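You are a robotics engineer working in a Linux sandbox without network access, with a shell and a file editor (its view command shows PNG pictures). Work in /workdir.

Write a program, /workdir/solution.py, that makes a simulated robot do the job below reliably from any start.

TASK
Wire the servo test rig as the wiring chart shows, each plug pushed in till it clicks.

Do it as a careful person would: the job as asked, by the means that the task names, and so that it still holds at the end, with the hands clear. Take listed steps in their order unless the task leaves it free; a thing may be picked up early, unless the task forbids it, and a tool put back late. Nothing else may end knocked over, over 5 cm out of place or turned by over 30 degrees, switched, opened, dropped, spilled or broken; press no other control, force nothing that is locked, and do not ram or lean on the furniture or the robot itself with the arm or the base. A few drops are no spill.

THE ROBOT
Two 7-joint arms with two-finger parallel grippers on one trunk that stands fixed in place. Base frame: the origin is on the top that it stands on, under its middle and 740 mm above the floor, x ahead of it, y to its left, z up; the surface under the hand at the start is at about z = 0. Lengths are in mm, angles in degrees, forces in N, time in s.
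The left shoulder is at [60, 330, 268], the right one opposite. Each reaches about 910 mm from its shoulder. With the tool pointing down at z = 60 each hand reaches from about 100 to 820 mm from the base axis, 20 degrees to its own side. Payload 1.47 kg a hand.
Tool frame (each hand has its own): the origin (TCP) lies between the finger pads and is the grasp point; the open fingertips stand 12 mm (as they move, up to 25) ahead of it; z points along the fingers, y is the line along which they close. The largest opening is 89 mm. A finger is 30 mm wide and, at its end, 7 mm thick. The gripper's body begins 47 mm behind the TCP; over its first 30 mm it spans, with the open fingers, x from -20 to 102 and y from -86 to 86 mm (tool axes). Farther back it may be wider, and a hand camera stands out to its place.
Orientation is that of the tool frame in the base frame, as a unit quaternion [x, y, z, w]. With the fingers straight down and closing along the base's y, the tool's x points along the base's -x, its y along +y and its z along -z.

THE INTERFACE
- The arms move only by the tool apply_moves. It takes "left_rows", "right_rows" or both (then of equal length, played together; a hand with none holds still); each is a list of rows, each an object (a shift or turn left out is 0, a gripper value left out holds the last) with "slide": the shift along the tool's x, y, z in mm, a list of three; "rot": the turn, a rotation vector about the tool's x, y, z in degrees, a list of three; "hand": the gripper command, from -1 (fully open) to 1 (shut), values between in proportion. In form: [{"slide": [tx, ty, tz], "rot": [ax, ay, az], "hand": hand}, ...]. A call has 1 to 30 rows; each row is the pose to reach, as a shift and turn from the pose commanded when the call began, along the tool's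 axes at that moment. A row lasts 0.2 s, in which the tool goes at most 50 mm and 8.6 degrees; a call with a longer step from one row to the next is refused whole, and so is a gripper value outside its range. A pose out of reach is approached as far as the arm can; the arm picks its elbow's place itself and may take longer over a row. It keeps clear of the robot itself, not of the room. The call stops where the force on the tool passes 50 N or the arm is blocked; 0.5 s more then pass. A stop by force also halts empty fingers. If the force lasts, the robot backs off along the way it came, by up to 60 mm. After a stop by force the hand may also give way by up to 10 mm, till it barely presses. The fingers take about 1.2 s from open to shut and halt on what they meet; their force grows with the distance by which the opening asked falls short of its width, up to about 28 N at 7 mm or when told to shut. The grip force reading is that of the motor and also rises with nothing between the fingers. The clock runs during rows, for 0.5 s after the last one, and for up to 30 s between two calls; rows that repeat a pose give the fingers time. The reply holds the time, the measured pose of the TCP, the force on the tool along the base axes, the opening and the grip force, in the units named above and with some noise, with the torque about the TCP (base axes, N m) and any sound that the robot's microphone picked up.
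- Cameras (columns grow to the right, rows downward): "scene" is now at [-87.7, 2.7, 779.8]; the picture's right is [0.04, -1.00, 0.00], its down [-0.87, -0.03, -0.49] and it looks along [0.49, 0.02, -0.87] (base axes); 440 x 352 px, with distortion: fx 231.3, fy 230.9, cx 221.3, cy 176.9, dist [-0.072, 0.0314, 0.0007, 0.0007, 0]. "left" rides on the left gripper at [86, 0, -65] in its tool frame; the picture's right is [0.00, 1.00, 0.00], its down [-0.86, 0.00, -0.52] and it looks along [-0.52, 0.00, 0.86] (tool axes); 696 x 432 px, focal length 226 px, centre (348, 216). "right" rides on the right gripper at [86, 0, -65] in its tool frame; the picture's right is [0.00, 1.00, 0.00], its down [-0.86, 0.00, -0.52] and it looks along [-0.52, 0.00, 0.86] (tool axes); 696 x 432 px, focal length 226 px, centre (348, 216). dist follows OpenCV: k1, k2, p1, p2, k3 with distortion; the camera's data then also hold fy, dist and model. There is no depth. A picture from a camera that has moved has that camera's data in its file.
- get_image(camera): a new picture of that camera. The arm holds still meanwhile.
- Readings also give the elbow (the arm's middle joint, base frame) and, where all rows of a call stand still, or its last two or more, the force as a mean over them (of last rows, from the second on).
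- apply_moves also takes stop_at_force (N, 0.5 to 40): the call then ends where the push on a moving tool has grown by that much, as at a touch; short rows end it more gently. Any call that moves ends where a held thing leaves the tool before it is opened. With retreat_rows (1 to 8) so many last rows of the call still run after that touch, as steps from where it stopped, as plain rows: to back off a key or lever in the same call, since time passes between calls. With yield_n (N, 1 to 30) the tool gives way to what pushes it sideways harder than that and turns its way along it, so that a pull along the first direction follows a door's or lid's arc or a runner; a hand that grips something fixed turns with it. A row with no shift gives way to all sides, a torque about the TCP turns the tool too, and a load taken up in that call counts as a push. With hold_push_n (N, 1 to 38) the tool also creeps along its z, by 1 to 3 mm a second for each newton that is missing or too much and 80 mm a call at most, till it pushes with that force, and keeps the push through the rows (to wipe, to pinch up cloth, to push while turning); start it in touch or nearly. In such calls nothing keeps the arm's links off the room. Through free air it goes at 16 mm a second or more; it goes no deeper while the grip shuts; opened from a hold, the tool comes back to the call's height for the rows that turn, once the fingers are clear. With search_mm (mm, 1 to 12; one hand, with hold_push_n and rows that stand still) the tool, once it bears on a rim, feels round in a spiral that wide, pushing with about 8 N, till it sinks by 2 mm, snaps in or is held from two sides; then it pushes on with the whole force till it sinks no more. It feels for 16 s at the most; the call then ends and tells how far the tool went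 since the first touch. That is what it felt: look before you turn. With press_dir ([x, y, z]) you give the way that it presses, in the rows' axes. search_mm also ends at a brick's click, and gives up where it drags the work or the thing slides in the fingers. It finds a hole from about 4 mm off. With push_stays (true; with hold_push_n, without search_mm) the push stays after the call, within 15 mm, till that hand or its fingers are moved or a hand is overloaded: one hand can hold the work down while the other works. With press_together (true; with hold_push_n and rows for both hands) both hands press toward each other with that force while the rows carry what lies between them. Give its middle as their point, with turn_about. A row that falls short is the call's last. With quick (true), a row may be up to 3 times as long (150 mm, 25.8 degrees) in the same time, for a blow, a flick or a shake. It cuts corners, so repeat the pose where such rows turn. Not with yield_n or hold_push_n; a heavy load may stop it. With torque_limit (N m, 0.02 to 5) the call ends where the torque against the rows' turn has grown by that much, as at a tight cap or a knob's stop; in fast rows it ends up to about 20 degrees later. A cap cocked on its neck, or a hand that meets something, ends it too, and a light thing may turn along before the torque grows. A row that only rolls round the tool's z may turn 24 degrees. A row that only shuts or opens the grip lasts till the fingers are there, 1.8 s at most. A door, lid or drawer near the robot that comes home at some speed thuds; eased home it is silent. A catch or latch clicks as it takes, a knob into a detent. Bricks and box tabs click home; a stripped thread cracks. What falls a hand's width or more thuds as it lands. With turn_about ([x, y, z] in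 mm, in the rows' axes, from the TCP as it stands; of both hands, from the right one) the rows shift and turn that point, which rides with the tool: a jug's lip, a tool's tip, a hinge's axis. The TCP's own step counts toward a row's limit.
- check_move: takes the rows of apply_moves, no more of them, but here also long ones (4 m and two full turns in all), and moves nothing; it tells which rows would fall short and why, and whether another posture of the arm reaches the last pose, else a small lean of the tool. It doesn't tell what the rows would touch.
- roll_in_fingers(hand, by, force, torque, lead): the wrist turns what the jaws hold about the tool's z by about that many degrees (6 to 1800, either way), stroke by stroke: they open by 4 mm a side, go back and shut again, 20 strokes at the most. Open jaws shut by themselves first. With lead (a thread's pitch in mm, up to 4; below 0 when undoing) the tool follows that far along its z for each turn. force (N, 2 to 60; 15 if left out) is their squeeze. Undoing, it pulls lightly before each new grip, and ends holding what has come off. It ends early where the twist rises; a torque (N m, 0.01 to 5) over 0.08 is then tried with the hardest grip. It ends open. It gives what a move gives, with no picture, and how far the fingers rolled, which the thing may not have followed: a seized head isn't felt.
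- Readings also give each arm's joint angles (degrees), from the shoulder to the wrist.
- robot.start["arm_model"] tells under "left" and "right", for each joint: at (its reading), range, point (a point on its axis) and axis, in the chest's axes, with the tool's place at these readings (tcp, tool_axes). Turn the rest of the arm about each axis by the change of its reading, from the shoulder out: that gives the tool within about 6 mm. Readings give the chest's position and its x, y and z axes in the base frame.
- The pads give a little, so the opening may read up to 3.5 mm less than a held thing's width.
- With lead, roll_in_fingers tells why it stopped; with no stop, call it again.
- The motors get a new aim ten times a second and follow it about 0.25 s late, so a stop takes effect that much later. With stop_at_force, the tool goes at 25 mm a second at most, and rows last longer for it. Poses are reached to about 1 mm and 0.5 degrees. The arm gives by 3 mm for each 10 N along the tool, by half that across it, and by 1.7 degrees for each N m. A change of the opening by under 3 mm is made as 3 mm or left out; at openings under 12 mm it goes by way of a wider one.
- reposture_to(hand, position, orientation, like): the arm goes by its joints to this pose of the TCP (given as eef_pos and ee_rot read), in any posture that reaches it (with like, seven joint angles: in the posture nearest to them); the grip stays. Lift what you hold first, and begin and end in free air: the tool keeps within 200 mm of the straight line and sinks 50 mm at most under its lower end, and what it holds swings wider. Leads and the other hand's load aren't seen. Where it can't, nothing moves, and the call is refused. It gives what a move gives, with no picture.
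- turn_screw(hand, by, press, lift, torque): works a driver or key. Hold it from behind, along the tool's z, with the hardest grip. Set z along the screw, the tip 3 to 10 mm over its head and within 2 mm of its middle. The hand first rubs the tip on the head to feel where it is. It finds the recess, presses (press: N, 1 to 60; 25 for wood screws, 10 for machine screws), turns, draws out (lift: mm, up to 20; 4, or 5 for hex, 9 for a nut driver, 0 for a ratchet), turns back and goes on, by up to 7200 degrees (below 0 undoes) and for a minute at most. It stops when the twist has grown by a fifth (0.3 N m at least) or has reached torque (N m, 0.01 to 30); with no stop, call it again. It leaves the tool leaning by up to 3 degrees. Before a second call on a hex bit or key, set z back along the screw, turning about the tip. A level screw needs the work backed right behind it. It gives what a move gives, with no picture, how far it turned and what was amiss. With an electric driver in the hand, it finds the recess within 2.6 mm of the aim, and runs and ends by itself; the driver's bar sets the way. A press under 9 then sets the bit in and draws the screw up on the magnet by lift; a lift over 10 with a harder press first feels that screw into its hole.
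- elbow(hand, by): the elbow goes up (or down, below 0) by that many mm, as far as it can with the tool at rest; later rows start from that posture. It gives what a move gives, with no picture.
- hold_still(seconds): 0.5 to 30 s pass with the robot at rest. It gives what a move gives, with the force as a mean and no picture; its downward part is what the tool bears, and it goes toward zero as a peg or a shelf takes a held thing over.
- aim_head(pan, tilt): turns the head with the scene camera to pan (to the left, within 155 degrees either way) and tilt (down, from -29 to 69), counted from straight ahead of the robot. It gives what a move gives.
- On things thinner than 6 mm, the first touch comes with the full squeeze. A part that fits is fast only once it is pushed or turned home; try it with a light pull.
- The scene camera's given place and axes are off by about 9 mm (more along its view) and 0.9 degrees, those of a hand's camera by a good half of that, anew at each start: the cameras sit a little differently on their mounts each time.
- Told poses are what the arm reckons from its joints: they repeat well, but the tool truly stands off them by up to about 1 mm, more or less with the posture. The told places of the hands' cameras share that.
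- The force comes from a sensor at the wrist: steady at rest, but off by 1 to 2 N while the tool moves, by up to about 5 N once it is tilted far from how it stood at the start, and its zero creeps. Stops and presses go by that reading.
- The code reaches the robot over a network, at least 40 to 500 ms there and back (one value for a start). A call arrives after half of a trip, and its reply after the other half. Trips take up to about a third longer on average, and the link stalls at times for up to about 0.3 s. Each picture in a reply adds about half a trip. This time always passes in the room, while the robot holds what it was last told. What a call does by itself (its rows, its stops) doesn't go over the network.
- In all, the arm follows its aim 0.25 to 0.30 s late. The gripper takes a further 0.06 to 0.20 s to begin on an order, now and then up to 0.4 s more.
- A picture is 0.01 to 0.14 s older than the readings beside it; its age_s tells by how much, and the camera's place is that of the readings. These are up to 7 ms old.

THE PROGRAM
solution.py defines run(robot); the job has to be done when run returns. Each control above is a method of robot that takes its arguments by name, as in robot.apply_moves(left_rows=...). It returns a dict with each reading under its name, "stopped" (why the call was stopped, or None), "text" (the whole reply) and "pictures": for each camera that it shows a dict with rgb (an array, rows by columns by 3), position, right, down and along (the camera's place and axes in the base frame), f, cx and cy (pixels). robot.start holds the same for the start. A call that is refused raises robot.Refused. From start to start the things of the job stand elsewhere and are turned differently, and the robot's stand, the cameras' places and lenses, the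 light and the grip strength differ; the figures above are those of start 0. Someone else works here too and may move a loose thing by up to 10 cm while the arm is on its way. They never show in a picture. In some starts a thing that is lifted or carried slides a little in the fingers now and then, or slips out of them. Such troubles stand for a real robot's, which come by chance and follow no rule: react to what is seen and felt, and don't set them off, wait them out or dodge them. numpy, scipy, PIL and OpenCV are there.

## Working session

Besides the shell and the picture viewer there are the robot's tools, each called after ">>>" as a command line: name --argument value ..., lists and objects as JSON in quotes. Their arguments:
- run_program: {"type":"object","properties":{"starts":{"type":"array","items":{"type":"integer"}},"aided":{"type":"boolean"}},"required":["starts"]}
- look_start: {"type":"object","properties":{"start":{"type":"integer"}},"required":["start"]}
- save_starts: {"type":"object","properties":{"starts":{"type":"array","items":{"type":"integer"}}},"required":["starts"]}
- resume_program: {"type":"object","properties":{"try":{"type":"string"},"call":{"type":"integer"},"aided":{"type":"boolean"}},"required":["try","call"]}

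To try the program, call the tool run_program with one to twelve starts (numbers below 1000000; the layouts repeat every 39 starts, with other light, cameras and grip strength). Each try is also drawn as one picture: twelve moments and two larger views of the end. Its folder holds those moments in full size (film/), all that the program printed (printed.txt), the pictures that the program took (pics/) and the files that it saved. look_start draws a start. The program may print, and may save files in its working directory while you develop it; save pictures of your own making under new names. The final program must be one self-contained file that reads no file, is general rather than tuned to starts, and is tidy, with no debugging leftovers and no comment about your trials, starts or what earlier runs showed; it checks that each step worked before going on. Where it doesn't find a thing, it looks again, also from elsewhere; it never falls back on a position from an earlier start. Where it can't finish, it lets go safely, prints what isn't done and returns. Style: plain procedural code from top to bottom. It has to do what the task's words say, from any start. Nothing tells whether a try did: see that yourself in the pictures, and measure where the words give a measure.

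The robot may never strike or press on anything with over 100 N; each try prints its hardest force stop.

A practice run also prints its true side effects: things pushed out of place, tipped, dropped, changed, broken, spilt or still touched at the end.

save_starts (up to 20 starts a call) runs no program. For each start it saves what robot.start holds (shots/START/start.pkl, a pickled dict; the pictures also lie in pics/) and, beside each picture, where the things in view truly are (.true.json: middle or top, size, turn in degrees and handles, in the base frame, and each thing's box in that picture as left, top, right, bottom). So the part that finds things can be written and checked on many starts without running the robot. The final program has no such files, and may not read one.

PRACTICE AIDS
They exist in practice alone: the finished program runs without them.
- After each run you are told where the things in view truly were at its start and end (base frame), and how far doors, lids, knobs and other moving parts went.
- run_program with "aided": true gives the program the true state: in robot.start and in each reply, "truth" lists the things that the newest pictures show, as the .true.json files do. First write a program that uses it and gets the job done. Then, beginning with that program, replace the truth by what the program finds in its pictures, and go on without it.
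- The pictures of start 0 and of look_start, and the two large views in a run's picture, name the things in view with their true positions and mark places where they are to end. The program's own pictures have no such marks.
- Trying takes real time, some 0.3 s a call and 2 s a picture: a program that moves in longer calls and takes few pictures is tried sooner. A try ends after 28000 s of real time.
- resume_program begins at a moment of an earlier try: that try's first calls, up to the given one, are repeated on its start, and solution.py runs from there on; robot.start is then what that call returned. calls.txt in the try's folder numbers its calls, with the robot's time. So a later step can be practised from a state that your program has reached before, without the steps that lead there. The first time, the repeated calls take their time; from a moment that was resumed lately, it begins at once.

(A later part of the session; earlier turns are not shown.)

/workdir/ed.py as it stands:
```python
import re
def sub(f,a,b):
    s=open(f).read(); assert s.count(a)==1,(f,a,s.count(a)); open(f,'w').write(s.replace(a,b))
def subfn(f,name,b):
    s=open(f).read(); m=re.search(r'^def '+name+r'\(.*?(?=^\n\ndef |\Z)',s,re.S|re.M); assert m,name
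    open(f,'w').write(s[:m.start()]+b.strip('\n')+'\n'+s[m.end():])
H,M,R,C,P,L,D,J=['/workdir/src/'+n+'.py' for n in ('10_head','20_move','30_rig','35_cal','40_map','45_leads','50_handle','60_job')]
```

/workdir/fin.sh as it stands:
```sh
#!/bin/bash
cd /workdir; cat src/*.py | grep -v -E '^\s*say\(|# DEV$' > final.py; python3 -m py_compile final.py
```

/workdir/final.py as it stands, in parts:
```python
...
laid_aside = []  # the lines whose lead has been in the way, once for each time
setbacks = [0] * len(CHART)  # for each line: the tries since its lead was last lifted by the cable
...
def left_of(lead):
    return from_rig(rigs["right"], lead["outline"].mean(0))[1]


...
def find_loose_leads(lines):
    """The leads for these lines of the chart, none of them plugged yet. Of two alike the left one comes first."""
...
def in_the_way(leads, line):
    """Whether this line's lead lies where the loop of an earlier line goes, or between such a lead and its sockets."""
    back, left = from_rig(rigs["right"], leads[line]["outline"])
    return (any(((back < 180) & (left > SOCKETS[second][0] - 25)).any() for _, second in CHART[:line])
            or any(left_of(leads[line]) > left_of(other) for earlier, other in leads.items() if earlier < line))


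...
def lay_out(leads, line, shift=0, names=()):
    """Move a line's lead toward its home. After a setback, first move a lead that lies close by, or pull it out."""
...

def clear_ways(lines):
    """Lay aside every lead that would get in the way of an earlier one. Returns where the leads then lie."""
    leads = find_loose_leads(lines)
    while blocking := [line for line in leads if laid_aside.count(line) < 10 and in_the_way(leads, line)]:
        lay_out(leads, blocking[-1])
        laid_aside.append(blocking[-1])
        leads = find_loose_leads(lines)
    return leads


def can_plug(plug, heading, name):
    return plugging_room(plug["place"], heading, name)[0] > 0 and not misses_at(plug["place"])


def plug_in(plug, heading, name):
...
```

```bash
cd /workdir && cat src/50_handle*
```

```text
# ---------------------------------------------------------------- handling the leads


def off_rig(points):
    """How far the nearest of the points lies in front of the rig or beyond its ends."""
    back, left = from_rig(rigs["right"], points)
    return np.maximum(back, abs(left) - RIG_HALF_LENGTH).min()


def rig_clearance(place, yaw):
    """The gap between the rig and the gripper's body when the fingers are down on the table."""
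    return off_rig([place + ahead * toward(yaw) + side * half * toward(yaw + 90)
                    for ahead, half in ((20, 62), (20, 30), (-20, 62), (-105, 45)) for side in (-1, 1)])


def finger_clearance(place, yaw, obstacles):
    """The gap between the obstacles and the fingers when they come down round a cable."""
    offsets = obstacles - place
    return np.maximum(abs(offsets @ toward(yaw)) - 17, abs(offsets @ toward(yaw + 90)) - 16).min()


def misses_at(place):
    return sum(np.linalg.norm(place - miss) < 12 for miss in missed)


def lower(hand, place, yaw, height):
    """Bring the open fingers down to this height or gently onto the table, unless they meet something on the way."""
    brisk = max(height, TOUCH_HEIGHT + 3)
    free = glide(hand, [[*place, height + 50, yaw]]) and glide(hand, [[*place, brisk, yaw]], step=20, stop_at_force=5)
    if free and brisk > height:
        glide(hand, [[*place, height, yaw]], step=0.7, stop_at_force=4)
    return np.linalg.norm(pose(hand)[0][:2] - place) < 4 and pose(hand)[0][2] < max(height + 1.8, TOUCH_HEIGHT + 1.4)


def rest_shape(apex, heading):
    """Points and directions along a relaxed lead, 5 mm apart, from the nose of its left plug to that of the right."""
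    directions = heading + 270 + np.clip(np.arange(-42, 43) * 7.2, -90, 90)
    points = np.cumsum(5 * toward(directions).T, axis=0)
    return points - points[42] + apex, directions


def laying_arc(goal, heading, hang):
    """The tool's way down with a hanging lead. It keeps the lead taut, so that the plugs trail and fall flat."""
    arc = [(1.03, 1.37), (1.02, 0.95), (0.63, 0.93), (0.41, 0.78), (0.17, 0.51), (0.04, 0.3),
           (0, (TOUCH_HEIGHT + 4) / hang)]
    return np.array([[*(goal + hang * ahead * toward(heading)), hang * height] for ahead, height in arc])


def plugging_room(place, heading, name):
    """For the hand that can best take a plug from here to a socket: its room, the hand and the turns for its yaw."""
    front, place = by_rig(rigs["right"], 50, SOCKETS[name][0]), place - GRASP_BACK * toward(heading)
    options = []
    for hand in HANDS:
        room, turns = arm_room(hand, [(place, heading), (front, 0)])
        far_across = -SIDE[hand] * yaw_of(front - SHOULDER[hand]) > 52
        score = min(room, 10 if far_across else 30) - np.linalg.norm(front - SHOULDER[hand]) / 100
        options.append((score, room, hand, turns))
    _, room, hand, turns = max(options)
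    return min(room, rig_clearance(place, heading) - 3), hand, turns


def leading_end(left, names):
    """Which end of a lead lying so far left pulls the other after it on the way to its socket: 0 is the left one."""
    return int(left > np.mean([SOCKETS[name][0] for name in names]))


def spot_margin(apex, heading, obstacles, names):
    """The least room that a lead laid out here has to the obstacles, the rig, the robot and the table's ends.

    If it is to go into the named sockets next, the room that the arm has for that counts too.
    """
    points = rest_shape(apex, heading)[0]
    swept = np.vstack([points, points[[0, -1]] + 25 * toward(heading)])
    backs, lefts = from_rig(rigs["right"], swept)
    margins = [cdist(swept, obstacles).min(), off_rig(swept), backs.min() + 65,
               lefts.min() - WORK_AREA[1] - 15, WORK_AREA[0] - lefts.max() - 75]
    margins += [rig_clearance(points[end], heading) + 25 for end in (0, -1)]
    margins += [np.linalg.norm(apex - SHOULDER[hand]) - 170 for hand in HANDS]
    if names:
        end = leading_end(lefts.mean(), names)
        margins.append(2 * plugging_room(points[-end] - 25 * toward(heading), heading, names[end])[0])
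    return min(margins)


def free_spot(hand, home, obstacles, names):
    """Score, apex and heading of the best clear spot for a lead, as near its home as this hand gets."""
    spots = [(abs(off) / 10 + 15 * (abs(off) > 90) + abs(heading + 5) / 5 + abs(back - 200) / 50,
              by_rig(rigs["right"], back, home + off), heading)
             for off, back, heading in product(range(-750, 751, 15), range(180, 300, 15), range(-45, 46, 10))]
    best = (-np.inf, None, None)
    for cost, apex, heading in sorted(spots, key=lambda spot: spot[0]):
        if 40 - cost <= best[0]:
            break
        if arm_room(hand, [(point, heading + 90) for point in laying_arc(apex, heading, HANG + 50)[::6]])[0] > 3:
            score = min(40, spot_margin(apex, heading, obstacles, names)) - cost
            best = max(best, (score, apex, heading), key=lambda spot: spot[0])
    return best


def pinch_at(hand, lead, index, yaw):
    """Take a point of the cable between the fingertips. A close look from over it tells how high it lies."""
    fingers(hand, 14)
    table, eye = map_table([look(hand)]), eye_on(lead["table"], lead["cable"][index])
    share, options = cv2.GaussianBlur(table[lead["colour"]], (0, 0), 1.5) / 0.7, []
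    for height, offset in product(range(3, 80, 3), np.arange(-8, 8.1, 0.5)):
        piece = eye[:2] + (lead["cable"][index - 3:index + 4] - eye[:2]) * (eye[2] - height) / (eye[2] - MAP_LEVEL)
        piece = np.c_[piece + offset * toward(yaw + 90), [height] * 7]
        match = read_map(table, share, on_map(table["cameras"][0], piece)).mean()
        options.append((match - abs(offset) / 40 - height / 150, match, piece.mean(0)))
    _, match, point = max(options, key=lambda option: option[0])
    say('close', round(float(match), 2), np.round(point - [*lead["cable"][index], 0], 1))
    if match < 0.5:
        return False
    if lower(hand, point[:2], yaw, max(TOUCH_HEIGHT - 2.5, point[2] + 5)) and 0.6 < fingers(hand, 0) < 4.8:
        return True
    let_go(hand, 14)
    return False


def pinch(lead, plans, obstacles):
    """Pinch a lead's cable by the best of several plans. Returns the hand and its way from there, or None.

    A plan gives a hand, a point of the cable, the last part of that point's way, the cable's direction at the end
    of it and a cost.
    """
    cable, options = lead["cable"], []
    for hand, index, way, direction, cost in plans:
        place, along = cable[index], yaw_of(cable[index + 3] - cable[index - 3])
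        rest = np.delete(lead["outline"], np.s_[max(0, index - 8):min(len(cable), index + 9)], axis=0)
        clearance = finger_clearance(place, along, np.vstack([obstacles, rest]))
        on_top = read_map(lead["table"], lead["table"][lead["colour"]], cable[index - 1:index + 2]).mean()
        cost += 200 * max(0, 0.5 - on_top)
        cost += 35 * misses_at(place) ** 2 + np.interp(clearance, [-4, 0, 6], [120, 18, 0])
        for yaw in (along, wrap(along + 180)):
            last = yaw + wrap(direction - along)
            poses = [(place, yaw), (np.r_[place, way[0][2]], yaw), (way[0], last), (way[-1], last)]
            room, turns = arm_room(hand, poses)
            if room > 0 and rig_clearance(place, yaw) > 0 and on_top > 0.15:
                score = min(room, 15) + 4 * min(rig_clearance(place, yaw) - 5, 0) - cost
                options.append((score, hand, index, yaw + turns, [[*point, last + turns] for point in way]))
    for _, hand, index, yaw, way in sorted(options, key=lambda option: -option[0])[:8]:
        say('pinch', lead["colour"], round(_), hand, index - len(cable) // 2, np.round(cable[index]), round(yaw), np.round(way[-1][:2]), round(way[-1][3]))
        if travel(hand, cable[index], HOVER_HEIGHT, yaw) and can_follow(hand, [[*cable[index], TOUCH_HEIGHT, yaw]]):
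            if pinch_at(hand, lead, index, yaw):
                return hand, way
            missed.append(cable[index])
            break
    return None


def holds_cable(hand):
    return state[hand + "_gripper_width"] > 0.6


def let_go(hand, opening):
    fingers(hand, opening)
    to_height(hand, max(HOVER_HEIGHT, pose(hand)[0][2] + 70))


def plugs_by(lead, plug):
    """The places of a lead's plugs that lie within a finger's breadth of this one, itself included."""
    return [other["place"] for other in lead["plugs"] if np.linalg.norm(other["place"] - plug["place"]) < 36]


def move_lead(lead, home, obstacles, names):
    """Lift a loose lead by its cable, near the middle, and lay it out again at its home or on the way there.

    It goes straight up first, so that leads lying across it slide off. Plugs that may have hooked into each other
    are made to hang at different heights. It must not hang long: the fingertips hold the cable at their very edge.
    True if they got hold of it.
    """
    middle, plans = len(lead["cable"]) // 2, []
    span = min(18, middle - 4)
    askew = 8 if lead["plugs"] and len(plugs_by(lead, lead["plugs"][0])) == len(lead["plugs"]) else 0
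    for hand in HANDS:
        score, apex, heading = free_spot(hand, home, obstacles, names)
        say('free', hand, round(score), apex, heading)
        for off in range(-span, span + 1) if score > -np.inf else ():
            goal = apex - 4 * abs(off) * toward(heading) - 1.5 * off * toward(heading + 90)
            arc = laying_arc([max(goal[0], 140), goal[1]], heading, HANG + 5 * abs(off))
            if off_rig(arc[0]) > 5:
                plans.append((hand, middle + off, arc, heading - 90 + 2.5 * off, (abs(off) - askew) ** 2 / 10 - score))
    held = pinch(lead, plans, obstacles)
    if held is None:
        return False
    hand, down = held
    place, yaw, lane = pose(hand)[0][:2], tool_angles[hand][0], rigs[hand][0] - 140
    across = [[lane, place[1] + np.clip(down[0][1] - place[1], -80, 80), down[0][2], yaw],
              [lane, *down[0][1:]], down[0]]
    legs = ([[*place, down[0][2], yaw]], 3.2), (across, 6), (down[1:], 3.2)
    if not all(holds_cable(hand) and sweep(hand, way, pace) for way, pace in legs):
        put_down(hand, [lane, pose(hand)[0][1]], tool_angles[hand][0])
    let_go(hand, 20)
    return True


def draw_end(lead, fixed, name, back):
    """Draw the loose end of a lead that sits in the socket fixed to a clear place in front of the socket name."""
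    rig, cable = rigs["right"], lead["cable"]
    side = np.sign(SOCKETS[name][0] - SOCKETS[fixed][0])
    points, directions = rest_shape(by_rig(rig, back, SOCKETS[name][0] - 30 * side), rig[2])
    points, directions = (points[9:], directions[9:]) if side > 0 else (points[:-9][::-1], directions[:-9][::-1] + 180)
    anchor, plans = by_rig(rig, 40, SOCKETS[fixed][0]), []
    for hand, index in product(HANDS, range(5, len(cable) - 22, 2)):
        reach = points[index] - anchor
        goal = anchor + reach * min(1, 0.85 * (CABLE_LENGTH - 5 * index) / np.linalg.norm(reach))
        way = np.array([[*goal, CARRY_HEIGHT - 15], [*goal, TOUCH_HEIGHT + 6]])
        plans.append((hand, index, way, directions[index], index))
    held = pinch(lead, plans, anchor[None])
    if held is not None:
        hand, way = held
        to_height(hand, CARRY_HEIGHT)
        if not (holds_cable(hand) and sweep(hand, way)):
            put_down(hand, pose(hand)[0][:2], tool_angles[hand][0])
        let_go(hand, 20)


def grasp(hand, plug, yaw):
    """Take a plug from above by its sides, after a close look at it. True if the fingers have it and nothing else."""
    if not travel(hand, plug["place"] - GRASP_BACK * toward(yaw), HOVER_HEIGHT, yaw):
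        return False
    fingers(hand, 28)
    close = [other for other in find_plugs(map_table([look(hand)]), plug["colour"])
             if np.linalg.norm(other["place"] - plug["place"]) < 16 and abs(wrap(other["heading"] - yaw)) < 30]
    if not close:
        return False
    yaw += wrap(close[0]["heading"] - yaw)
    if lower(hand, close[0]["place"] - GRASP_BACK * toward(yaw), yaw, GRASP_HEIGHT) and 12 < fingers(hand, 0) < 18.6:
        return True
    let_go(hand, 28)
    return False


def holds_plug(hand):
    return state[hand + "_gripper_width"] > 12


def before_socket(hand, name, gap, yaw, pitch, above=0):
    """The tool's pose that has the tip of the held plug so far in front of a socket."""
    left, colour = SOCKETS[name]
    tip = np.array([-(GRASP_BACK + PLUG_LENGTH / 2 + NOSE[colour]), 0, GRASP_HEIGHT - PLUG_HEIGHT / 2])
    return [*(np.r_[by_rig(rigs[hand], gap, left), SOCKET_HEIGHT + above] - orient(yaw, pitch) @ tip), yaw, pitch]


def line_up(hand, way, position, yaw):
    """Go along a way to a position from which to push toward the rig. True if the arm has room to push there.

    Where the last joint would be near its end, turning too far and back leans the elbow to the side that frees
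    that joint. Lowered on that side, the elbow stays calm during the push.
    """
    turned = twist(hand, position, yaw)
    extra = SIDE[hand] * np.clip(turned - np.clip(turned, 25, 335), -20, min(20, 398 - turned))
    if not glide(hand, [*way, [*position, yaw + extra], [*position, yaw]], step=25):
        return False
    margin = 35 if abs(state[hand + "_joint angles"][2]) > 50 else 15
    if not margin < turned < 360 - margin and state[hand + "_elbow"][2] > LEANING_ELBOW + 10:
        note(robot.elbow(hand=hand, by=LEANING_ELBOW - state[hand + "_elbow"][2]))
    return abs(state[hand + "_joint angles"][0]) < 170


def carry(hand, name, yaw):
    """Lift the held plug and take it over the other leads to the front of a socket. True if it is still held."""
    place, held_yaw = pose(hand)[0][:2], tool_angles[hand][0]
    front = np.array(before_socket(hand, name, 28, yaw, 0)[:2])
    inward = place + min(20, np.linalg.norm(front - place)) * toward(yaw_of(front - place))
    way = [[*place, 45, held_yaw], [*inward, CARRY_HEIGHT, held_yaw],
           [min(inward[0], front[0]), inward[1], CARRY_HEIGHT, held_yaw]]
    return line_up(hand, way, np.r_[front, CARRY_HEIGHT], yaw) and holds_plug(hand)


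def press(hand, yaw):
    """Push the held plug toward the rig, feeling for the hole. True if it clicks."""
    sounds = len(heard)
    note(robot.apply_moves(**{hand + "_rows": [{}] * 5}, hold_push_n=22, search_mm=4,
                           press_dir=(pose(hand)[1].T @ [*toward(yaw), 0]).tolist()))
    return any("snap" in sound for sound in heard[sounds:])


def back_off(hand, yaw):
    glide(hand, [[*(pose(hand)[0] - [*(22 * toward(yaw)), 0]), *tool_angles[hand]]], step=8)


def push_in(hand, name, yaw):
    """Push the held plug in till it clicks. True if it is in the socket, even if it has jammed short of the click.

    The push tips the hand forward, so it begins leaning back. A plug that sits tilted in the fingers stops early;
    the height at which its tip has found the hole tells how to lean for the next push.
    """
    pitch, rise, tried = 5, 0, []
    while pitch is not None:
        way = [before_socket(hand, name, gap, yaw, pitch, np.clip(rise, -11, 4) + above)
               for gap, above in ((20, 6), (10, 0), (4, 0))]
        if not (glide(hand, way, step=15) and holds_plug(hand)):
            return False
        if press(hand, yaw):
            seated.add(name)
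            return True
        print(f"No click yet at {name}.")
        offset = pose(hand)[0] - before_socket(hand, name, 0, yaw, tool_angles[hand][1])[:3]
        depth, rise = offset[::2] if "sank" in state["text"] else (0, rise - 4)
        say('depth', round(depth, 1), 'rise', round(rise, 1))
        tried.append(pitch)
        leans = (12, 19) if rise > 1.3 else (-3,) if rise < -5 else (1, 12)
        pitch = next((lean for lean in leans if lean not in tried), None)
        if depth > (7.5 if pitch is None else 13):
            return True
        back_off(hand, yaw)
    return False


def put_down(hand, place, yaw):
    """Set what the fingers still hold down on the table."""
    if not holds_cable(hand):
        print(f"The lead has slipped out of the {hand} hand; looking for it again.")
        return
    to_height(hand, max(CARRY_HEIGHT, pose(hand)[0][2]))
    glide(hand, [[*place, pose(hand)[0][2], yaw]])
    glide(hand, [[*place, GRASP_HEIGHT + 3, yaw]], step=20, stop_at_force=4)


def grasp_widely(hand, place, yaw):
    """Take plugs that lie too close together for a finger to go between them. True if the fingers have them."""
    if travel(hand, place, HOVER_HEIGHT, yaw):
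        fingers(hand, 70)
        if lower(hand, place, yaw, GRASP_HEIGHT) and fingers(hand, 0) > 12:
            return True
        let_go(hand, 70)
    return False


def pull_out(lead):
    """Draw a lead whose cable cannot be taken toward the middle of the table by its plugs."""
    side = -np.sign(lead["cable"][:, 1].mean())
    for plug in sorted(lead["plugs"], key=lambda plug: -side * plug["place"][1]):
        left = from_rig(rigs["right"], plug["place"])[1] + 170 * side
        name = min(SOCKETS, key=lambda name: abs(SOCKETS[name][0] - left))
        room, hand, turns = plugging_room(plug["place"], plug["heading"], name)
        say('pull_out', np.round(plug["place"]), name, round(room), hand)
        yaw = plug["heading"] + turns
        if room > 0 and (grasp(hand, plug, yaw) or grasp_widely(hand, np.mean(plugs_by(lead, plug), axis=0), yaw)):
            put_down(hand, by_rig(rigs[hand], 110, SOCKETS[name][0]), rigs[hand][2] + turns)
            let_go(hand, state[hand + "_gripper_width"] + 12)
            return


def on_its_side(hand, plug):
    """Whether the held plug was taken by its broad faces and won't go in like that. The red ones have round tips."""
    return plug["colour"] != "red" and state[hand + "_gripper_width"] < (PLUG_WIDTH + PLUG_HEIGHT) / 2


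def roll_over(hand, plug, place, yaw, roll):
    """Tip a plug that was taken lying on its side onto a broad face at this place. True if it is then held again."""
    along = orient(yaw, 0, roll)[:, 2]
    tipped = np.r_[place, 17.5] - (GRASP_HEIGHT - PLUG_WIDTH / 2) * along
    to_height(hand, CARRY_HEIGHT)
    way = [[*place, CARRY_HEIGHT, yaw]] + [[*tipped[:2], z, yaw, 0, roll] for z in (CARRY_HEIGHT, tipped[2] + 8)]
    if glide(hand, way, step=25):
        glide(hand, [[*tipped, yaw, 0, roll]], step=1, stop_at_force=4)
    fingers(hand, PLUG_HEIGHT + 6)
    glide(hand, [[*(pose(hand)[0] - 40 * along), *tool_angles[hand]]], step=5)
    glide(hand, [[*pose(hand)[0][:2], HOVER_HEIGHT, *tool_angles[hand]], [*place, HOVER_HEIGHT, yaw]])
    return grasp(hand, dict(plug, place=place + GRASP_BACK * toward(yaw)), yaw)
```

```bash
cd /workdir && cp -r src tmp/src_070 && python3 - <<'EOF'
exec(open('ed.py').read())
subfn(J,'clear_ways','''def clear_ways(lines):
    """Lay aside every lead that would get in the way of an earlier one. Returns where the leads then lie.

    Where laying it aside does not help, the earlier lead is lifted over it instead.
    """
    leads = find_loose_leads(lines)
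    while blocking := [line for line in leads if laid_aside.count(line) < 10 and in_the_way(leads, line)]:
        line = blocking[-1]
        behind = [earlier for earlier in leads if earlier < line and left_of(leads[earlier]) < left_of(leads[line])]
        lay_out(leads, behind[-1] if behind and laid_aside.count(line) >= 2 and not setbacks[line] else line)
        laid_aside.append(line)
        leads = find_loose_leads(lines)
    return leads
''')
EOF
./fin.sh; awk 'length>120 {print FILENAME": "FNR": "length}' final.py; python3 -m pyflakes final.py 2>&1 | head; grep -n "say\|DEV" final.py; sed -n '/^def clear_ways/,/^def can_plug/p' final.py; cp final.py solution.py; wc -l solution.py
```

```text
python3.13: No module named pyflakes
def clear_ways(lines):
    """Lay aside every lead that would get in the way of an earlier one. Returns where the leads then lie.

    Where laying it aside does not help, the earlier lead is lifted over it instead.
    """
    leads = find_loose_leads(lines)
    while blocking := [line for line in leads if laid_aside.count(line) < 10 and in_the_way(leads, line)]:
        line = blocking[-1]
        behind = [earlier for earlier in leads if earlier < line and left_of(leads[earlier]) < left_of(leads[line])]
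        lay_out(leads, behind[-1] if behind and laid_aside.count(line) >= 2 and not setbacks[line] else line)
        laid_aside.append(line)
        leads = find_loose_leads(lines)
    return leads


def can_plug(plug, heading, name):
1252 solution.py
```

>>> run_program --starts '[3043,3044,3045,3046,3047,3048,3049,3050,3051,3052,3053,3054]'

```text
start 3043: the program ran to its end; ended at 862 s after 520 calls; force stops 0; side effects: none; picture: runs/071_start3043/film.png
truly, at the start (base frame, mm): power lead middle [255.0, 94.0, 3.0]; power plug middle [358.0, 127.0, 7.0], turned -94.0 degrees; power plug middle [350.0, 47.0, 7.0], turned -95.0 degrees; bus lead middle [256.0, 42.0, 4.0]; bus plug middle [359.0, 89.0, 7.0], turned -84.0 degrees; bus plug middle [354.0, 9.0, 7.0], turned -87.0 degrees; camera lead middle [203.0, -136.0, 3.0]; camera plug middle [310.0, -134.0, 7.0], turned -111.0 degrees; camera plug middle [282.0, -208.0, 7.0], turned -111.0 degrees; power lead middle [233.0, 236.0, 3.0]; power plug middle [301.0, 318.0, 7.0], turned -62.0 degrees; power plug middle [339.0, 248.0, 7.0], turned -62.0 degrees; bus lead middle [281.0, -122.0, 4.0]; bus plug middle [382.0, -81.0, 7.0], turned -90.0 degrees; bus plug middle [382.0, -161.0, 7.0], turned -90.0 degrees; wiring chart middle [617.0, 2.0, 133.0], turned -90.0 degrees
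truly, at the end (base frame, mm): power lead middle [332.0, 110.0, 19.0]; power plug middle [429.0, 146.0, 36.0], turned -90.0 degrees; power plug middle [429.0, 73.0, 36.0], turned -90.0 degrees; bus lead middle [335.0, -96.0, 19.0]; bus plug middle [430.0, -27.0, 36.0], turned -90.0 degrees; bus plug middle [430.0, -168.0, 36.0], turned -90.0 degrees; camera lead middle [333.0, -39.0, 18.0]; camera plug middle [429.0, 23.0, 36.0], turned -90.0 degrees; camera plug middle [429.0, -101.0, 36.0], turned -90.0 degrees; power lead middle [332.0, 236.0, 19.0]; power plug middle [429.0, 278.0, 36.0], turned -90.0 degrees; power plug middle [429.0, 194.0, 36.0], turned -90.0 degrees; bus lead middle [332.0, -246.0, 19.0]; bus plug middle [430.0, -212.0, 36.0], turned -90.0 degrees; bus plug middle [430.0, -285.0, 36.0], turned -90.0 degrees; spare wheel middle [360.0, -770.0, 13.0], turned 40.0 degrees
All ten plugs have clicked home.

start 3044: the program ran to its end; ended at 867 s after 490 calls; force stops 0; side effects: none; picture: runs/071_start3044/film.png
truly, at the start (base frame, mm): power lead middle [240.0, -11.0, 3.0]; power plug middle [328.0, 49.0, 7.0], turned -78.0 degrees; power plug middle [345.0, -29.0, 7.0], turned -78.0 degrees; bus lead middle [292.0, 137.0, 3.0]; bus plug middle [393.0, 177.0, 7.0], turned -90.0 degrees; bus plug middle [392.0, 97.0, 7.0], turned -90.0 degrees; camera lead middle [254.0, -287.0, 3.0]; camera plug middle [355.0, -251.0, 7.0], turned -92.0 degrees; camera plug middle [351.0, -331.0, 7.0], turned -92.0 degrees; power lead middle [274.0, 333.0, 3.0]; power plug middle [381.0, 330.0, 7.0], turned -114.0 degrees; power plug middle [349.0, 257.0, 7.0], turned -114.0 degrees; bus lead middle [288.0, -140.0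, 3.0]; bus plug middle [389.0, -100.0, 7.0], turned -91.0 degrees; bus plug middle [389.0, -180.0, 7.0], turned -91.0 degrees; wiring chart middle [625.0, 0.0, 133.0], turned -90.0 degrees
truly, at the end (base frame, mm): power lead middle [332.0, 110.0, 19.0]; power plug middle [429.0, 146.0, 36.0], turned -90.0 degrees; power plug middle [429.0, 73.0, 36.0], turned -90.0 degrees; bus lead middle [334.0, -97.0, 21.0]; bus plug middle [430.0, -27.0, 36.0], turned -90.0 degrees; bus plug middle [430.0, -168.0, 36.0], turned -90.0 degrees; camera lead middle [333.0, -40.0, 19.0]; camera plug middle [428.0, 23.0, 36.0], turned -89.0 degrees; camera plug middle [428.0, -101.0, 36.0], turned -90.0 degrees; power lead middle [332.0, 236.0, 19.0]; power plug middle [429.0, 278.0, 36.0], turned -90.0 degrees; power plug middle [429.0, 194.0, 36.0], turned -90.0 degrees; bus lead middle [332.0, -248.0, 19.0]; bus plug middle [430.0, -212.0, 36.0], turned -90.0 degrees; bus plug middle [430.0, -285.0, 36.0], turned -90.0 degrees; spare wheel middle [360.0, -770.0, 13.0], turned 40.0 degrees
All ten plugs have clicked home.

start 3045: the program ran to its end; ended at 850 s after 488 calls; force stops 0; side effects: none; picture: runs/071_start3045/film.png
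truly, at the start (base frame, mm): power lead middle [260.0, 91.0, 4.0]; power plug middle [357.0, 137.0, 7.0], turned -87.0 degrees; power plug middle [361.0, 57.0, 7.0], turned -87.0 degrees; bus lead middle [199.0, 29.0, 3.0]; bus plug middle [289.0, 89.0, 7.0], turned -78.0 degrees; bus plug middle [306.0, 10.0, 7.0], turned -78.0 degrees; camera lead middle [208.0, -210.0, 3.0]; camera plug middle [313.0, -193.0, 7.0], turned -103.0 degrees; camera plug middle [295.0, -271.0, 7.0], turned -103.0 degrees; power lead middle [238.0, 299.0, 3.0]; power plug middle [343.0, 320.0, 7.0], turned -101.0 degrees; power plug middle [327.0, 241.0, 7.0], turned -101.0 degrees; bus lead middle [295.0, -77.0, 3.0]; bus plug middle [391.0, -27.0, 7.0], turned -84.0 degrees; bus plug middle [399.0, -107.0, 7.0], turned -84.0 degrees; wiring chart middle [620.0, -4.0, 133.0], turned -92.0 degrees
truly, at the end (base frame, mm): power lead middle [332.0, 110.0, 19.0]; power plug middle [429.0, 146.0, 36.0], turned -90.0 degrees; power plug middle [429.0, 73.0, 36.0], turned -90.0 degrees; bus lead middle [334.0, -97.0, 21.0]; bus plug middle [430.0, -27.0, 36.0], turned -90.0 degrees; bus plug middle [430.0, -168.0, 36.0], turned -90.0 degrees; camera lead middle [334.0, -39.0, 18.0]; camera plug middle [429.0, 23.0, 36.0], turned -90.0 degrees; camera plug middle [428.0, -101.0, 36.0], turned -90.0 degrees; power lead middle [332.0, 236.0, 19.0]; power plug middle [429.0, 278.0, 36.0], turned -90.0 degrees; power plug middle [429.0, 194.0, 36.0], turned -90.0 degrees; bus lead middle [332.0, -248.0, 19.0]; bus plug middle [430.0, -212.0, 36.0], turned -90.0 degrees; bus plug middle [430.0, -285.0, 36.0], turned -90.0 degrees; spare wheel middle [360.0, -770.0, 13.0], turned 40.0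 degrees
All ten plugs have clicked home.

start 3046: the program ran to its end; ended at 873 s after 493 calls; force stops 0; side effects: none; picture: runs/071_start3046/film.png
truly, at the start (base frame, mm): power lead middle [295.0, 112.0, 4.0]; power plug middle [391.0, 146.0, 7.0], turned -96.0 degrees; power plug middle [397.0, 68.0, 7.0], turned -94.0 degrees; bus lead middle [288.0, 133.0, 3.0]; bus plug middle [385.0, 190.0, 7.0], turned -80.0 degrees; bus plug middle [390.0, 109.0, 7.0], turned -79.0 degrees; camera lead middle [243.0, -169.0, 3.0]; camera plug middle [344.0, -135.0, 7.0], turned -94.0 degrees; camera plug middle [339.0, -215.0, 7.0], turned -94.0 degrees; power lead middle [251.0, 347.0, 3.0]; power plug middle [353.0, 378.0, 7.0], turned -95.0 degrees; power plug middle [346.0, 299.0, 7.0], turned -95.0 degrees; bus lead middle [289.0, -62.0, 3.0]; bus plug middle [387.0, -16.0, 7.0], turned -87.0 degrees; bus plug middle [392.0, -96.0, 7.0], turned -87.0 degrees; wiring chart middle [616.0, 97.0, 133.0], turned -90.0 degrees
truly, at the end (base frame, mm): power lead middle [332.0, 210.0, 19.0]; power plug middle [429.0, 246.0, 36.0], turned -90.0 degrees; power plug middle [429.0, 173.0, 36.0], turned -90.0 degrees; bus lead middle [334.0, 3.0, 21.0]; bus plug middle [430.0, 73.0, 36.0], turned -90.0 degrees; bus plug middle [430.0, -68.0, 36.0], turned -90.0 degrees; camera lead middle [333.0, 61.0, 18.0]; camera plug middle [428.0, 123.0, 36.0], turned -89.0 degrees; camera plug middle [428.0, -1.0, 35.0], turned -90.0 degrees; power lead middle [332.0, 335.0, 19.0]; power plug middle [429.0, 378.0, 36.0], turned -90.0 degrees; power plug middle [429.0, 294.0, 36.0], turned -90.0 degrees; bus lead middle [332.0, -149.0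, 19.0]; bus plug middle [430.0, -112.0, 36.0], turned -90.0 degrees; bus plug middle [430.0, -185.0, 36.0], turned -90.0 degrees; spare wheel middle [360.0, -670.0, 13.0], turned 40.0 degrees
All ten plugs have clicked home.

start 3047: the program ran to its end; ended at 896 s after 494 calls; force stops 0; side effects: none; picture: runs/071_start3047/film.png
truly, at the start (base frame, mm): power lead middle [246.0, 15.0, 3.0]; power plug middle [348.0, 47.0, 7.0], turned -95.0 degrees; power plug middle [341.0, -33.0, 7.0], turned -95.0 degrees; bus lead middle [288.0, 153.0, 3.0]; bus plug middle [393.0, 177.0, 7.0], turned -99.0 degrees; bus plug middle [381.0, 98.0, 7.0], turned -99.0 degrees; camera lead middle [259.0, -210.0, 4.0]; camera plug middle [368.0, -224.0, 8.0], turned -117.0 degrees; camera plug middle [324.0, -291.0, 7.0], turned -118.0 degrees; power lead middle [248.0, 310.0, 3.0]; power plug middle [355.0, 315.0, 7.0], turned -109.0 degrees; power plug middle [329.0, 240.0, 7.0], turned -109.0 degrees; bus lead middle [285.0, -163.0, 4.0]; bus plug middle [362.0, -86.0, 7.0], turned -67.0 degrees; bus plug middle [394.0, -159.0, 7.0], turned -67.0 degrees; wiring chart middle [625.0, 0.0, 133.0], turned -90.0 degrees
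truly, at the end (base frame, mm): power lead middle [332.0, 110.0, 19.0]; power plug middle [429.0, 146.0, 36.0], turned -90.0 degrees; power plug middle [429.0, 73.0, 36.0], turned -90.0 degrees; bus lead middle [334.0, -97.0, 20.0]; bus plug middle [430.0, -27.0, 36.0], turned -90.0 degrees; bus plug middle [430.0, -168.0, 36.0], turned -90.0 degrees; camera lead middle [333.0, -38.0, 17.0]; camera plug middle [428.0, 23.0, 36.0], turned -90.0 degrees; camera plug middle [427.0, -101.0, 35.0], turned -91.0 degrees; power lead middle [332.0, 236.0, 19.0]; power plug middle [429.0, 278.0, 36.0], turned -90.0 degrees; power plug middle [429.0, 194.0, 36.0], turned -90.0 degrees; bus lead middle [332.0, -246.0, 19.0]; bus plug middle [430.0, -212.0, 36.0], turned -90.0 degrees; bus plug middle [430.0, -285.0, 36.0], turned -90.0 degrees; spare wheel middle [360.0, -770.0, 13.0], turned 40.0 degrees
No click yet at camera USB.
No click yet at camera USB.
No click yet at controller BUS.
All ten plugs have clicked home.

start 3048: the program ran to its end; ended at 1506 s after 833 calls; force stops 0; side effects: none; picture: runs/071_start3048/film.png
truly, at the start (base frame, mm): power lead middle [277.0, 48.0, 4.0]; power plug middle [375.0, 17.0, 7.0], turned -131.0 degrees; power plug middle [336.0, -41.0, 7.0], turned -126.0 degrees; bus lead middle [280.0, 117.0, 4.0]; bus plug middle [388.0, 149.0, 7.0], turned -90.0 degrees; bus plug middle [373.0, 82.0, 8.0], turned -84.0 degrees; camera lead middle [278.0, -321.0, 3.0]; camera plug middle [367.0, -262.0, 7.0], turned -79.0 degrees; camera plug middle [383.0, -341.0, 7.0], turned -79.0 degrees; power lead middle [246.0, 277.0, 3.0]; power plug middle [346.0, 315.0, 7.0], turned -91.0 degrees; power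 plug middle [345.0, 235.0, 7.0], turned -91.0 degrees; bus lead middle [259.0, -124.0, 3.0]; bus plug middle [367.0, -116.0, 7.0], turned -108.0 degrees; bus plug middle [343.0, -193.0, 7.0], turned -108.0 degrees; wiring chart middle [625.0, 0.0, 133.0], turned -90.0 degrees
truly, at the end (base frame, mm): power lead middle [332.0, 111.0, 19.0]; power plug middle [429.0, 146.0, 36.0], turned -90.0 degrees; power plug middle [429.0, 73.0, 36.0], turned -90.0 degrees; bus lead middle [334.0, -97.0, 21.0]; bus plug middle [430.0, -27.0, 36.0], turned -90.0 degrees; bus plug middle [430.0, -168.0, 36.0], turned -90.0 degrees; camera lead middle [334.0, -38.0, 19.0]; camera plug middle [429.0, 23.0, 36.0], turned -90.0 degrees; camera plug middle [428.0, -101.0, 36.0], turned -90.0 degrees; power lead middle [332.0, 236.0, 19.0]; power plug middle [429.0, 278.0, 36.0], turned -90.0 degrees; power plug middle [429.0, 194.0, 36.0], turned -90.0 degrees; bus lead middle [332.0, -248.0, 19.0]; bus plug middle [430.0, -212.0, 36.0], turned -90.0 degrees; bus plug middle [430.0, -285.0, 36.0], turned -90.0 degrees; spare wheel middle [360.0, -770.0, 13.0], turned 40.0 degrees
All ten plugs have clicked home.

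start 3049: the program ran to its end; ended at 1018 s after 576 calls; force stops 0; side effects: none; picture: runs/071_start3049/film.png
truly, at the start (base frame, mm): power lead middle [286.0, 82.0, 4.0]; power plug middle [396.0, 83.0, 7.0], turned -110.0 degrees; power plug middle [362.0, 12.0, 7.0], turned -110.0 degrees; bus lead middle [276.0, 136.0, 4.0]; bus plug middle [344.0, 222.0, 7.0], turned -59.0 degrees; bus plug middle [381.0, 153.0, 7.0], turned -59.0 degrees; camera lead middle [199.0, -142.0, 4.0]; camera plug middle [294.0, -92.0, 8.0], turned -85.0 degrees; camera plug middle [302.0, -172.0, 7.0], turned -84.0 degrees; power lead middle [242.0, 378.0, 3.0]; power plug middle [349.0, 379.0, 7.0], turned -112.0 degrees; power plug middle [319.0, 304.0, 7.0], turned -112.0 degrees; bus lead middle [284.0, -97.0, 3.0]; bus plug middle [386.0, -60.0, 7.0], turned -92.0 degrees; bus plug middle [384.0, -140.0, 7.0], turned -92.0 degrees; wiring chart middle [621.0, 46.0, 133.0], turned -92.0 degrees
truly, at the end (base frame, mm): power lead middle [331.0, 164.0, 25.0]; power plug middle [428.0, 196.0, 37.0], turned 177.0 degrees; power plug middle [429.0, 123.0, 36.0], turned -90.0 degrees; bus lead middle [335.0, -49.0, 20.0]; bus plug middle [430.0, 23.0, 36.0], turned -90.0 degrees; bus plug middle [430.0, -118.0, 36.0], turned -90.0 degrees; camera lead middle [333.0, 11.0, 19.0]; camera plug middle [429.0, 73.0, 36.0], turned -90.0 degrees; camera plug middle [428.0, -51.0, 36.0], turned -90.0 degrees; power lead middle [332.0, 286.0, 19.0]; power plug middle [429.0, 328.0, 36.0], turned -90.0 degrees; power plug middle [429.0, 244.0, 36.0], turned -90.0 degrees; bus lead middle [331.0, -201.0, 20.0]; bus plug middle [430.0, -162.0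, 36.0], turned -90.0 degrees; bus plug middle [430.0, -235.0, 36.0], turned -90.0 degrees; spare wheel middle [360.0, -720.0, 13.0], turned 40.0 degrees
No click yet at stop OUT.
No click yet at stop OUT.
No click yet at stop OUT.
All ten plugs have clicked home.

start 3050: the program ran to its end; ended at 955 s after 564 calls; force stops 0; side effects: none; picture: runs/071_start3050/film.png
truly, at the start (base frame, mm): power lead middle [252.0, 25.0, 3.0]; power plug middle [356.0, 45.0, 7.0], turned -102.0 degrees; power plug middle [343.0, -30.0, 7.0], turned -101.0 degrees; bus lead middle [227.0, 128.0, 3.0]; bus plug middle [330.0, 174.0, 7.0], turned -81.0 degrees; bus plug middle [324.0, 101.0, 7.0], turned -82.0 degrees; camera lead middle [247.0, -252.0, 3.0]; camera plug middle [344.0, -206.0, 7.0], turned -87.0 degrees; camera plug middle [348.0, -286.0, 7.0], turned -87.0 degrees; power lead middle [253.0, 262.0, 3.0]; power plug middle [353.0, 300.0, 7.0], turned -91.0 degrees; power plug middle [351.0, 220.0, 7.0], turned -91.0 degrees; bus lead middle [286.0, -129.0, 3.0]; bus plug middle [385.0, -86.0, 7.0], turned -89.0 degrees; bus plug middle [387.0, -166.0, 7.0], turned -89.0 degrees; wiring chart middle [625.0, 0.0, 133.0], turned -90.0 degrees
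truly, at the end (base frame, mm): power lead middle [332.0, 110.0, 19.0]; power plug middle [429.0, 146.0, 36.0], turned -90.0 degrees; power plug middle [429.0, 73.0, 36.0], turned -90.0 degrees; bus lead middle [334.0, -95.0, 21.0]; bus plug middle [430.0, -27.0, 36.0], turned -90.0 degrees; bus plug middle [430.0, -168.0, 36.0], turned -90.0 degrees; camera lead middle [333.0, -39.0, 18.0]; camera plug middle [428.0, 23.0, 36.0], turned -90.0 degrees; camera plug middle [429.0, -101.0, 36.0], turned -90.0 degrees; power lead middle [332.0, 236.0, 19.0]; power plug middle [429.0, 278.0, 36.0], turned -90.0 degrees; power plug middle [429.0, 194.0, 36.0], turned -90.0 degrees; bus lead middle [332.0, -248.0, 19.0]; bus plug middle [430.0, -212.0, 36.0], turned -90.0 degrees; bus plug middle [430.0, -285.0, 36.0], turned -90.0 degrees; spare wheel middle [360.0, -770.0, 13.0], turned 40.0 degrees
All ten plugs have clicked home.

start 3051: the program ran to its end; ended at 1395 s after 719 calls; force stops 0; side effects: none; picture: runs/071_start3051/film.png
truly, at the start (base frame, mm): power lead middle [259.0, 69.0, 4.0]; power plug middle [364.0, 46.0, 7.0], turned -125.0 degrees; power plug middle [316.0, -21.0, 7.0], turned -125.0 degrees; bus lead middle [240.0, 83.0, 3.0]; bus plug middle [304.0, 175.0, 7.0], turned -53.0 degrees; bus plug middle [342.0, 106.0, 7.0], turned -59.0 degrees; camera lead middle [248.0, -330.0, 3.0]; camera plug middle [321.0, -252.0, 7.0], turned -65.0 degrees; camera plug middle [355.0, -325.0, 7.0], turned -65.0 degrees; power lead middle [304.0, 336.0, 3.0]; power plug middle [411.0, 339.0, 7.0], turned -111.0 degrees; power plug middle [382.0, 264.0, 7.0], turned -111.0 degrees; bus lead middle [293.0, -76.0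, 3.0]; bus plug middle [390.0, -16.0, 7.0], turned -91.0 degrees; bus plug middle [388.0, -96.0, 7.0], turned -91.0 degrees; wiring chart middle [623.0, -5.0, 133.0], turned -92.0 degrees
truly, at the end (base frame, mm): power lead middle [332.0, 102.0, 29.0]; power plug middle [429.0, 146.0, 36.0], turned -107.0 degrees; power plug middle [429.0, 73.0, 36.0], turned 85.0 degrees; bus lead middle [334.0, -98.0, 21.0]; bus plug middle [430.0, -27.0, 36.0], turned -90.0 degrees; bus plug middle [430.0, -168.0, 36.0], turned -90.0 degrees; camera lead middle [334.0, -39.0, 18.0]; camera plug middle [428.0, 23.0, 36.0], turned -90.0 degrees; camera plug middle [429.0, -101.0, 36.0], turned -90.0 degrees; power lead middle [332.0, 235.0, 19.0]; power plug middle [429.0, 278.0, 36.0], turned -90.0 degrees; power plug middle [429.0, 194.0, 36.0], turned -90.0 degrees; bus lead middle [336.0, -270.0, 19.0]; bus plug middle [430.0, -212.0, 36.0], turned -90.0 degrees; bus plug middle [430.0, -285.0, 36.0], turned -90.0 degrees; spare wheel middle [360.0, -770.0, 13.0], turned 40.0 degrees
All ten plugs have clicked home.

start 3052: the program ran to its end; ended at 949 s after 508 calls; force stops 0; side effects: none; picture: runs/071_start3052/film.png
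truly, at the start (base frame, mm): power lead middle [249.0, -44.0, 3.0]; power plug middle [344.0, 4.0, 7.0], turned -85.0 degrees; power plug middle [351.0, -75.0, 7.0], turned -85.0 degrees; bus lead middle [264.0, 75.0, 3.0]; bus plug middle [362.0, 120.0, 7.0], turned -87.0 degrees; bus plug middle [366.0, 40.0, 7.0], turned -87.0 degrees; camera lead middle [215.0, -233.0, 3.0]; camera plug middle [311.0, -187.0, 7.0], turned -86.0 degrees; camera plug middle [316.0, -267.0, 7.0], turned -86.0 degrees; power lead middle [271.0, 246.0, 3.0]; power plug middle [365.0, 296.0, 7.0], turned -84.0 degrees; power plug middle [374.0, 217.0, 7.0], turned -84.0 degrees; bus lead middle [287.0, -236.0, 11.0]; bus plug middle [377.0, -181.0, 7.0], turned -79.0 degrees; bus plug middle [392.0, -260.0, 7.0], turned -79.0 degrees; wiring chart middle [625.0, -50.0, 133.0], turned -90.0 degrees
truly, at the end (base frame, mm): power lead middle [332.0, 60.0, 19.0]; power plug middle [429.0, 96.0, 36.0], turned -90.0 degrees; power plug middle [429.0, 23.0, 36.0], turned -90.0 degrees; bus lead middle [334.0, -147.0, 20.0]; bus plug middle [430.0, -77.0, 36.0], turned -90.0 degrees; bus plug middle [430.0, -218.0, 36.0], turned -90.0 degrees; camera lead middle [333.0, -89.0, 18.0]; camera plug middle [428.0, -27.0, 36.0], turned -90.0 degrees; camera plug middle [429.0, -151.0, 36.0], turned -90.0 degrees; power lead middle [332.0, 186.0, 19.0]; power plug middle [429.0, 228.0, 37.0], turned -90.0 degrees; power plug middle [429.0, 144.0, 36.0], turned -90.0 degrees; bus lead middle [334.0, -293.0, 25.0]; bus plug middle [430.0, -262.0, 36.0], turned -90.0 degrees; bus plug middle [430.0, -335.0, 36.0], turned -90.0 degrees; spare wheel middle [360.0, -820.0, 13.0], turned 40.0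 degrees
All ten plugs have clicked home.

start 3053: the program ran to its end; ended at 1030 s after 490 calls; force stops 0; side effects: none; picture: runs/071_start3053/film.png
truly, at the start (base frame, mm): power lead middle [284.0, -11.0, 3.0]; power plug middle [390.0, -15.0, 7.0], turned -115.0 degrees; power plug middle [359.0, -89.0, 7.0], turned -114.0 degrees; bus lead middle [246.0, 66.0, 4.0]; bus plug middle [339.0, 109.0, 7.0], turned -91.0 degrees; bus plug middle [355.0, 28.0, 7.0], turned -92.0 degrees; camera lead middle [236.0, -342.0, 3.0]; camera plug middle [322.0, -277.0, 7.0], turned -75.0 degrees; camera plug middle [342.0, -355.0, 7.0], turned -75.0 degrees; power lead middle [200.0, 226.0, 3.0]; power plug middle [303.0, 253.0, 7.0], turned -98.0 degrees; power plug middle [293.0, 173.0, 7.0], turned -98.0 degrees; bus lead middle [282.0, -187.0, 3.0]; bus plug middle [384.0, -149.0, 7.0], turned -91.0 degrees; bus plug middle [382.0, -229.0, 7.0], turned -91.0 degrees; wiring chart middle [624.0, -60.0, 133.0], turned -92.0 degrees
truly, at the end (base frame, mm): power lead middle [332.0, 60.0, 19.0]; power plug middle [429.0, 96.0, 36.0], turned -90.0 degrees; power plug middle [429.0, 23.0, 36.0], turned -90.0 degrees; bus lead middle [334.0, -147.0, 21.0]; bus plug middle [430.0, -77.0, 36.0], turned -90.0 degrees; bus plug middle [430.0, -218.0, 36.0], turned -90.0 degrees; camera lead middle [333.0, -89.0, 18.0]; camera plug middle [428.0, -27.0, 36.0], turned -90.0 degrees; camera plug middle [429.0, -151.0, 36.0], turned -90.0 degrees; power lead middle [332.0, 186.0, 19.0]; power plug middle [429.0, 228.0, 36.0], turned -90.0 degrees; power plug middle [429.0, 144.0, 36.0], turned -90.0 degrees; bus lead middle [332.0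, -298.0, 19.0]; bus plug middle [431.0, -262.0, 36.0], turned -90.0 degrees; bus plug middle [430.0, -335.0, 36.0], turned -90.0 degrees; spare wheel middle [360.0, -820.0, 13.0], turned 40.0 degrees
No click yet at controller POWER.
All ten plugs have clicked home.

start 3054: the program ran to its end; ended at 888 s after 486 calls; force stops 0; side effects: none; picture: runs/071_start3054/film.png
truly, at the start (base frame, mm): power lead middle [266.0, 19.0, 3.0]; power plug middle [372.0, 38.0, 7.0], turned -102.0 degrees; power plug middle [355.0, -40.0, 7.0], turned -102.0 degrees; bus lead middle [283.0, 164.0, 3.0]; bus plug middle [391.0, 179.0, 7.0], turned -104.0 degrees; bus plug middle [372.0, 101.0, 7.0], turned -104.0 degrees; camera lead middle [230.0, -278.0, 3.0]; camera plug middle [329.0, -239.0, 7.0], turned -91.0 degrees; camera plug middle [328.0, -319.0, 7.0], turned -91.0 degrees; power lead middle [236.0, 301.0, 3.0]; power plug middle [343.0, 300.0, 7.0], turned -113.0 degrees; power plug middle [312.0, 226.0, 7.0], turned -113.0 degrees; bus lead middle [281.0, -119.0, 3.0]; bus plug middle [387.0, -93.0, 7.0], turned -98.0 degrees; bus plug middle [375.0, -173.0, 7.0], turned -98.0 degrees; wiring chart middle [625.0, 0.0, 133.0], turned -90.0 degrees
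truly, at the end (base frame, mm): power lead middle [332.0, 110.0, 19.0]; power plug middle [429.0, 146.0, 36.0], turned -90.0 degrees; power plug middle [429.0, 73.0, 36.0], turned -90.0 degrees; bus lead middle [334.0, -97.0, 21.0]; bus plug middle [430.0, -27.0, 36.0], turned -90.0 degrees; bus plug middle [430.0, -168.0, 36.0], turned -90.0 degrees; camera lead middle [334.0, -39.0, 18.0]; camera plug middle [429.0, 23.0, 36.0], turned -90.0 degrees; camera plug middle [429.0, -101.0, 36.0], turned -90.0 degrees; power lead middle [331.0, 234.0, 18.0]; power plug middle [427.0, 278.0, 36.0], turned -89.0 degrees; power plug middle [429.0, 194.0, 36.0], turned -90.0 degrees; bus lead middle [332.0, -248.0, 19.0]; bus plug middle [430.0, -212.0, 36.0], turned -90.0 degrees; bus plug middle [430.0, -285.0, 36.0], turned -90.0 degrees; spare wheel middle [360.0, -770.0, 13.0], turned 40.0 degrees
All ten plugs have clicked home.
```

```bash
cd /workdir && ls runs/071_start3054 && head -5 runs/071_start3054/calls.txt && for s in 3043 3044 3045 3046 3047 3048 3049 3050 3051 3052 3053 3054; do echo $s $(grep -c -i snap runs/071_start$s/calls.txt) $(grep -c search_mm runs/071_start$s/calls.txt); done; cat tmp/last.py
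```

```text
calls.txt
film
film.png
pics
printed.txt
solution.py
1 2.1 s reposture_to
2 4.6 s reposture_to
3 6.0 s reposture_to
4 7.1 s hold_still
5 7.3 s get_image
3043 0 0
3044 0 0
3045 0 0
3046 0 0
3047 0 0
3048 0 0
3049 0 0
3050 0 0
3051 0 0
3052 0 0
3053 0 0
3054 0 0
import sys,glob,cv2,numpy as np
ims=[]
for r in sys.argv[1:]:
    fs=sorted(glob.glob(f'/workdir/runs/{r}/pics/*.png'),key=lambda f:int(f.split('/')[-1].split('_')[0]))
    for f in (fs[-2],fs[-4]):
        im=np.ascontiguousarray(cv2.imread(f)[::-1,::-1][120:]); cv2.putText(im,r[-4:]+' '+f.split('/')[-1],(5,20),0,0.6,(255,255,0),2); ims.append(im)
cv2.imwrite('/workdir/tmp/last.png',np.vstack([np.hstack(ims[i:i+2]) for i in range(0,len(ims),2)]))
```

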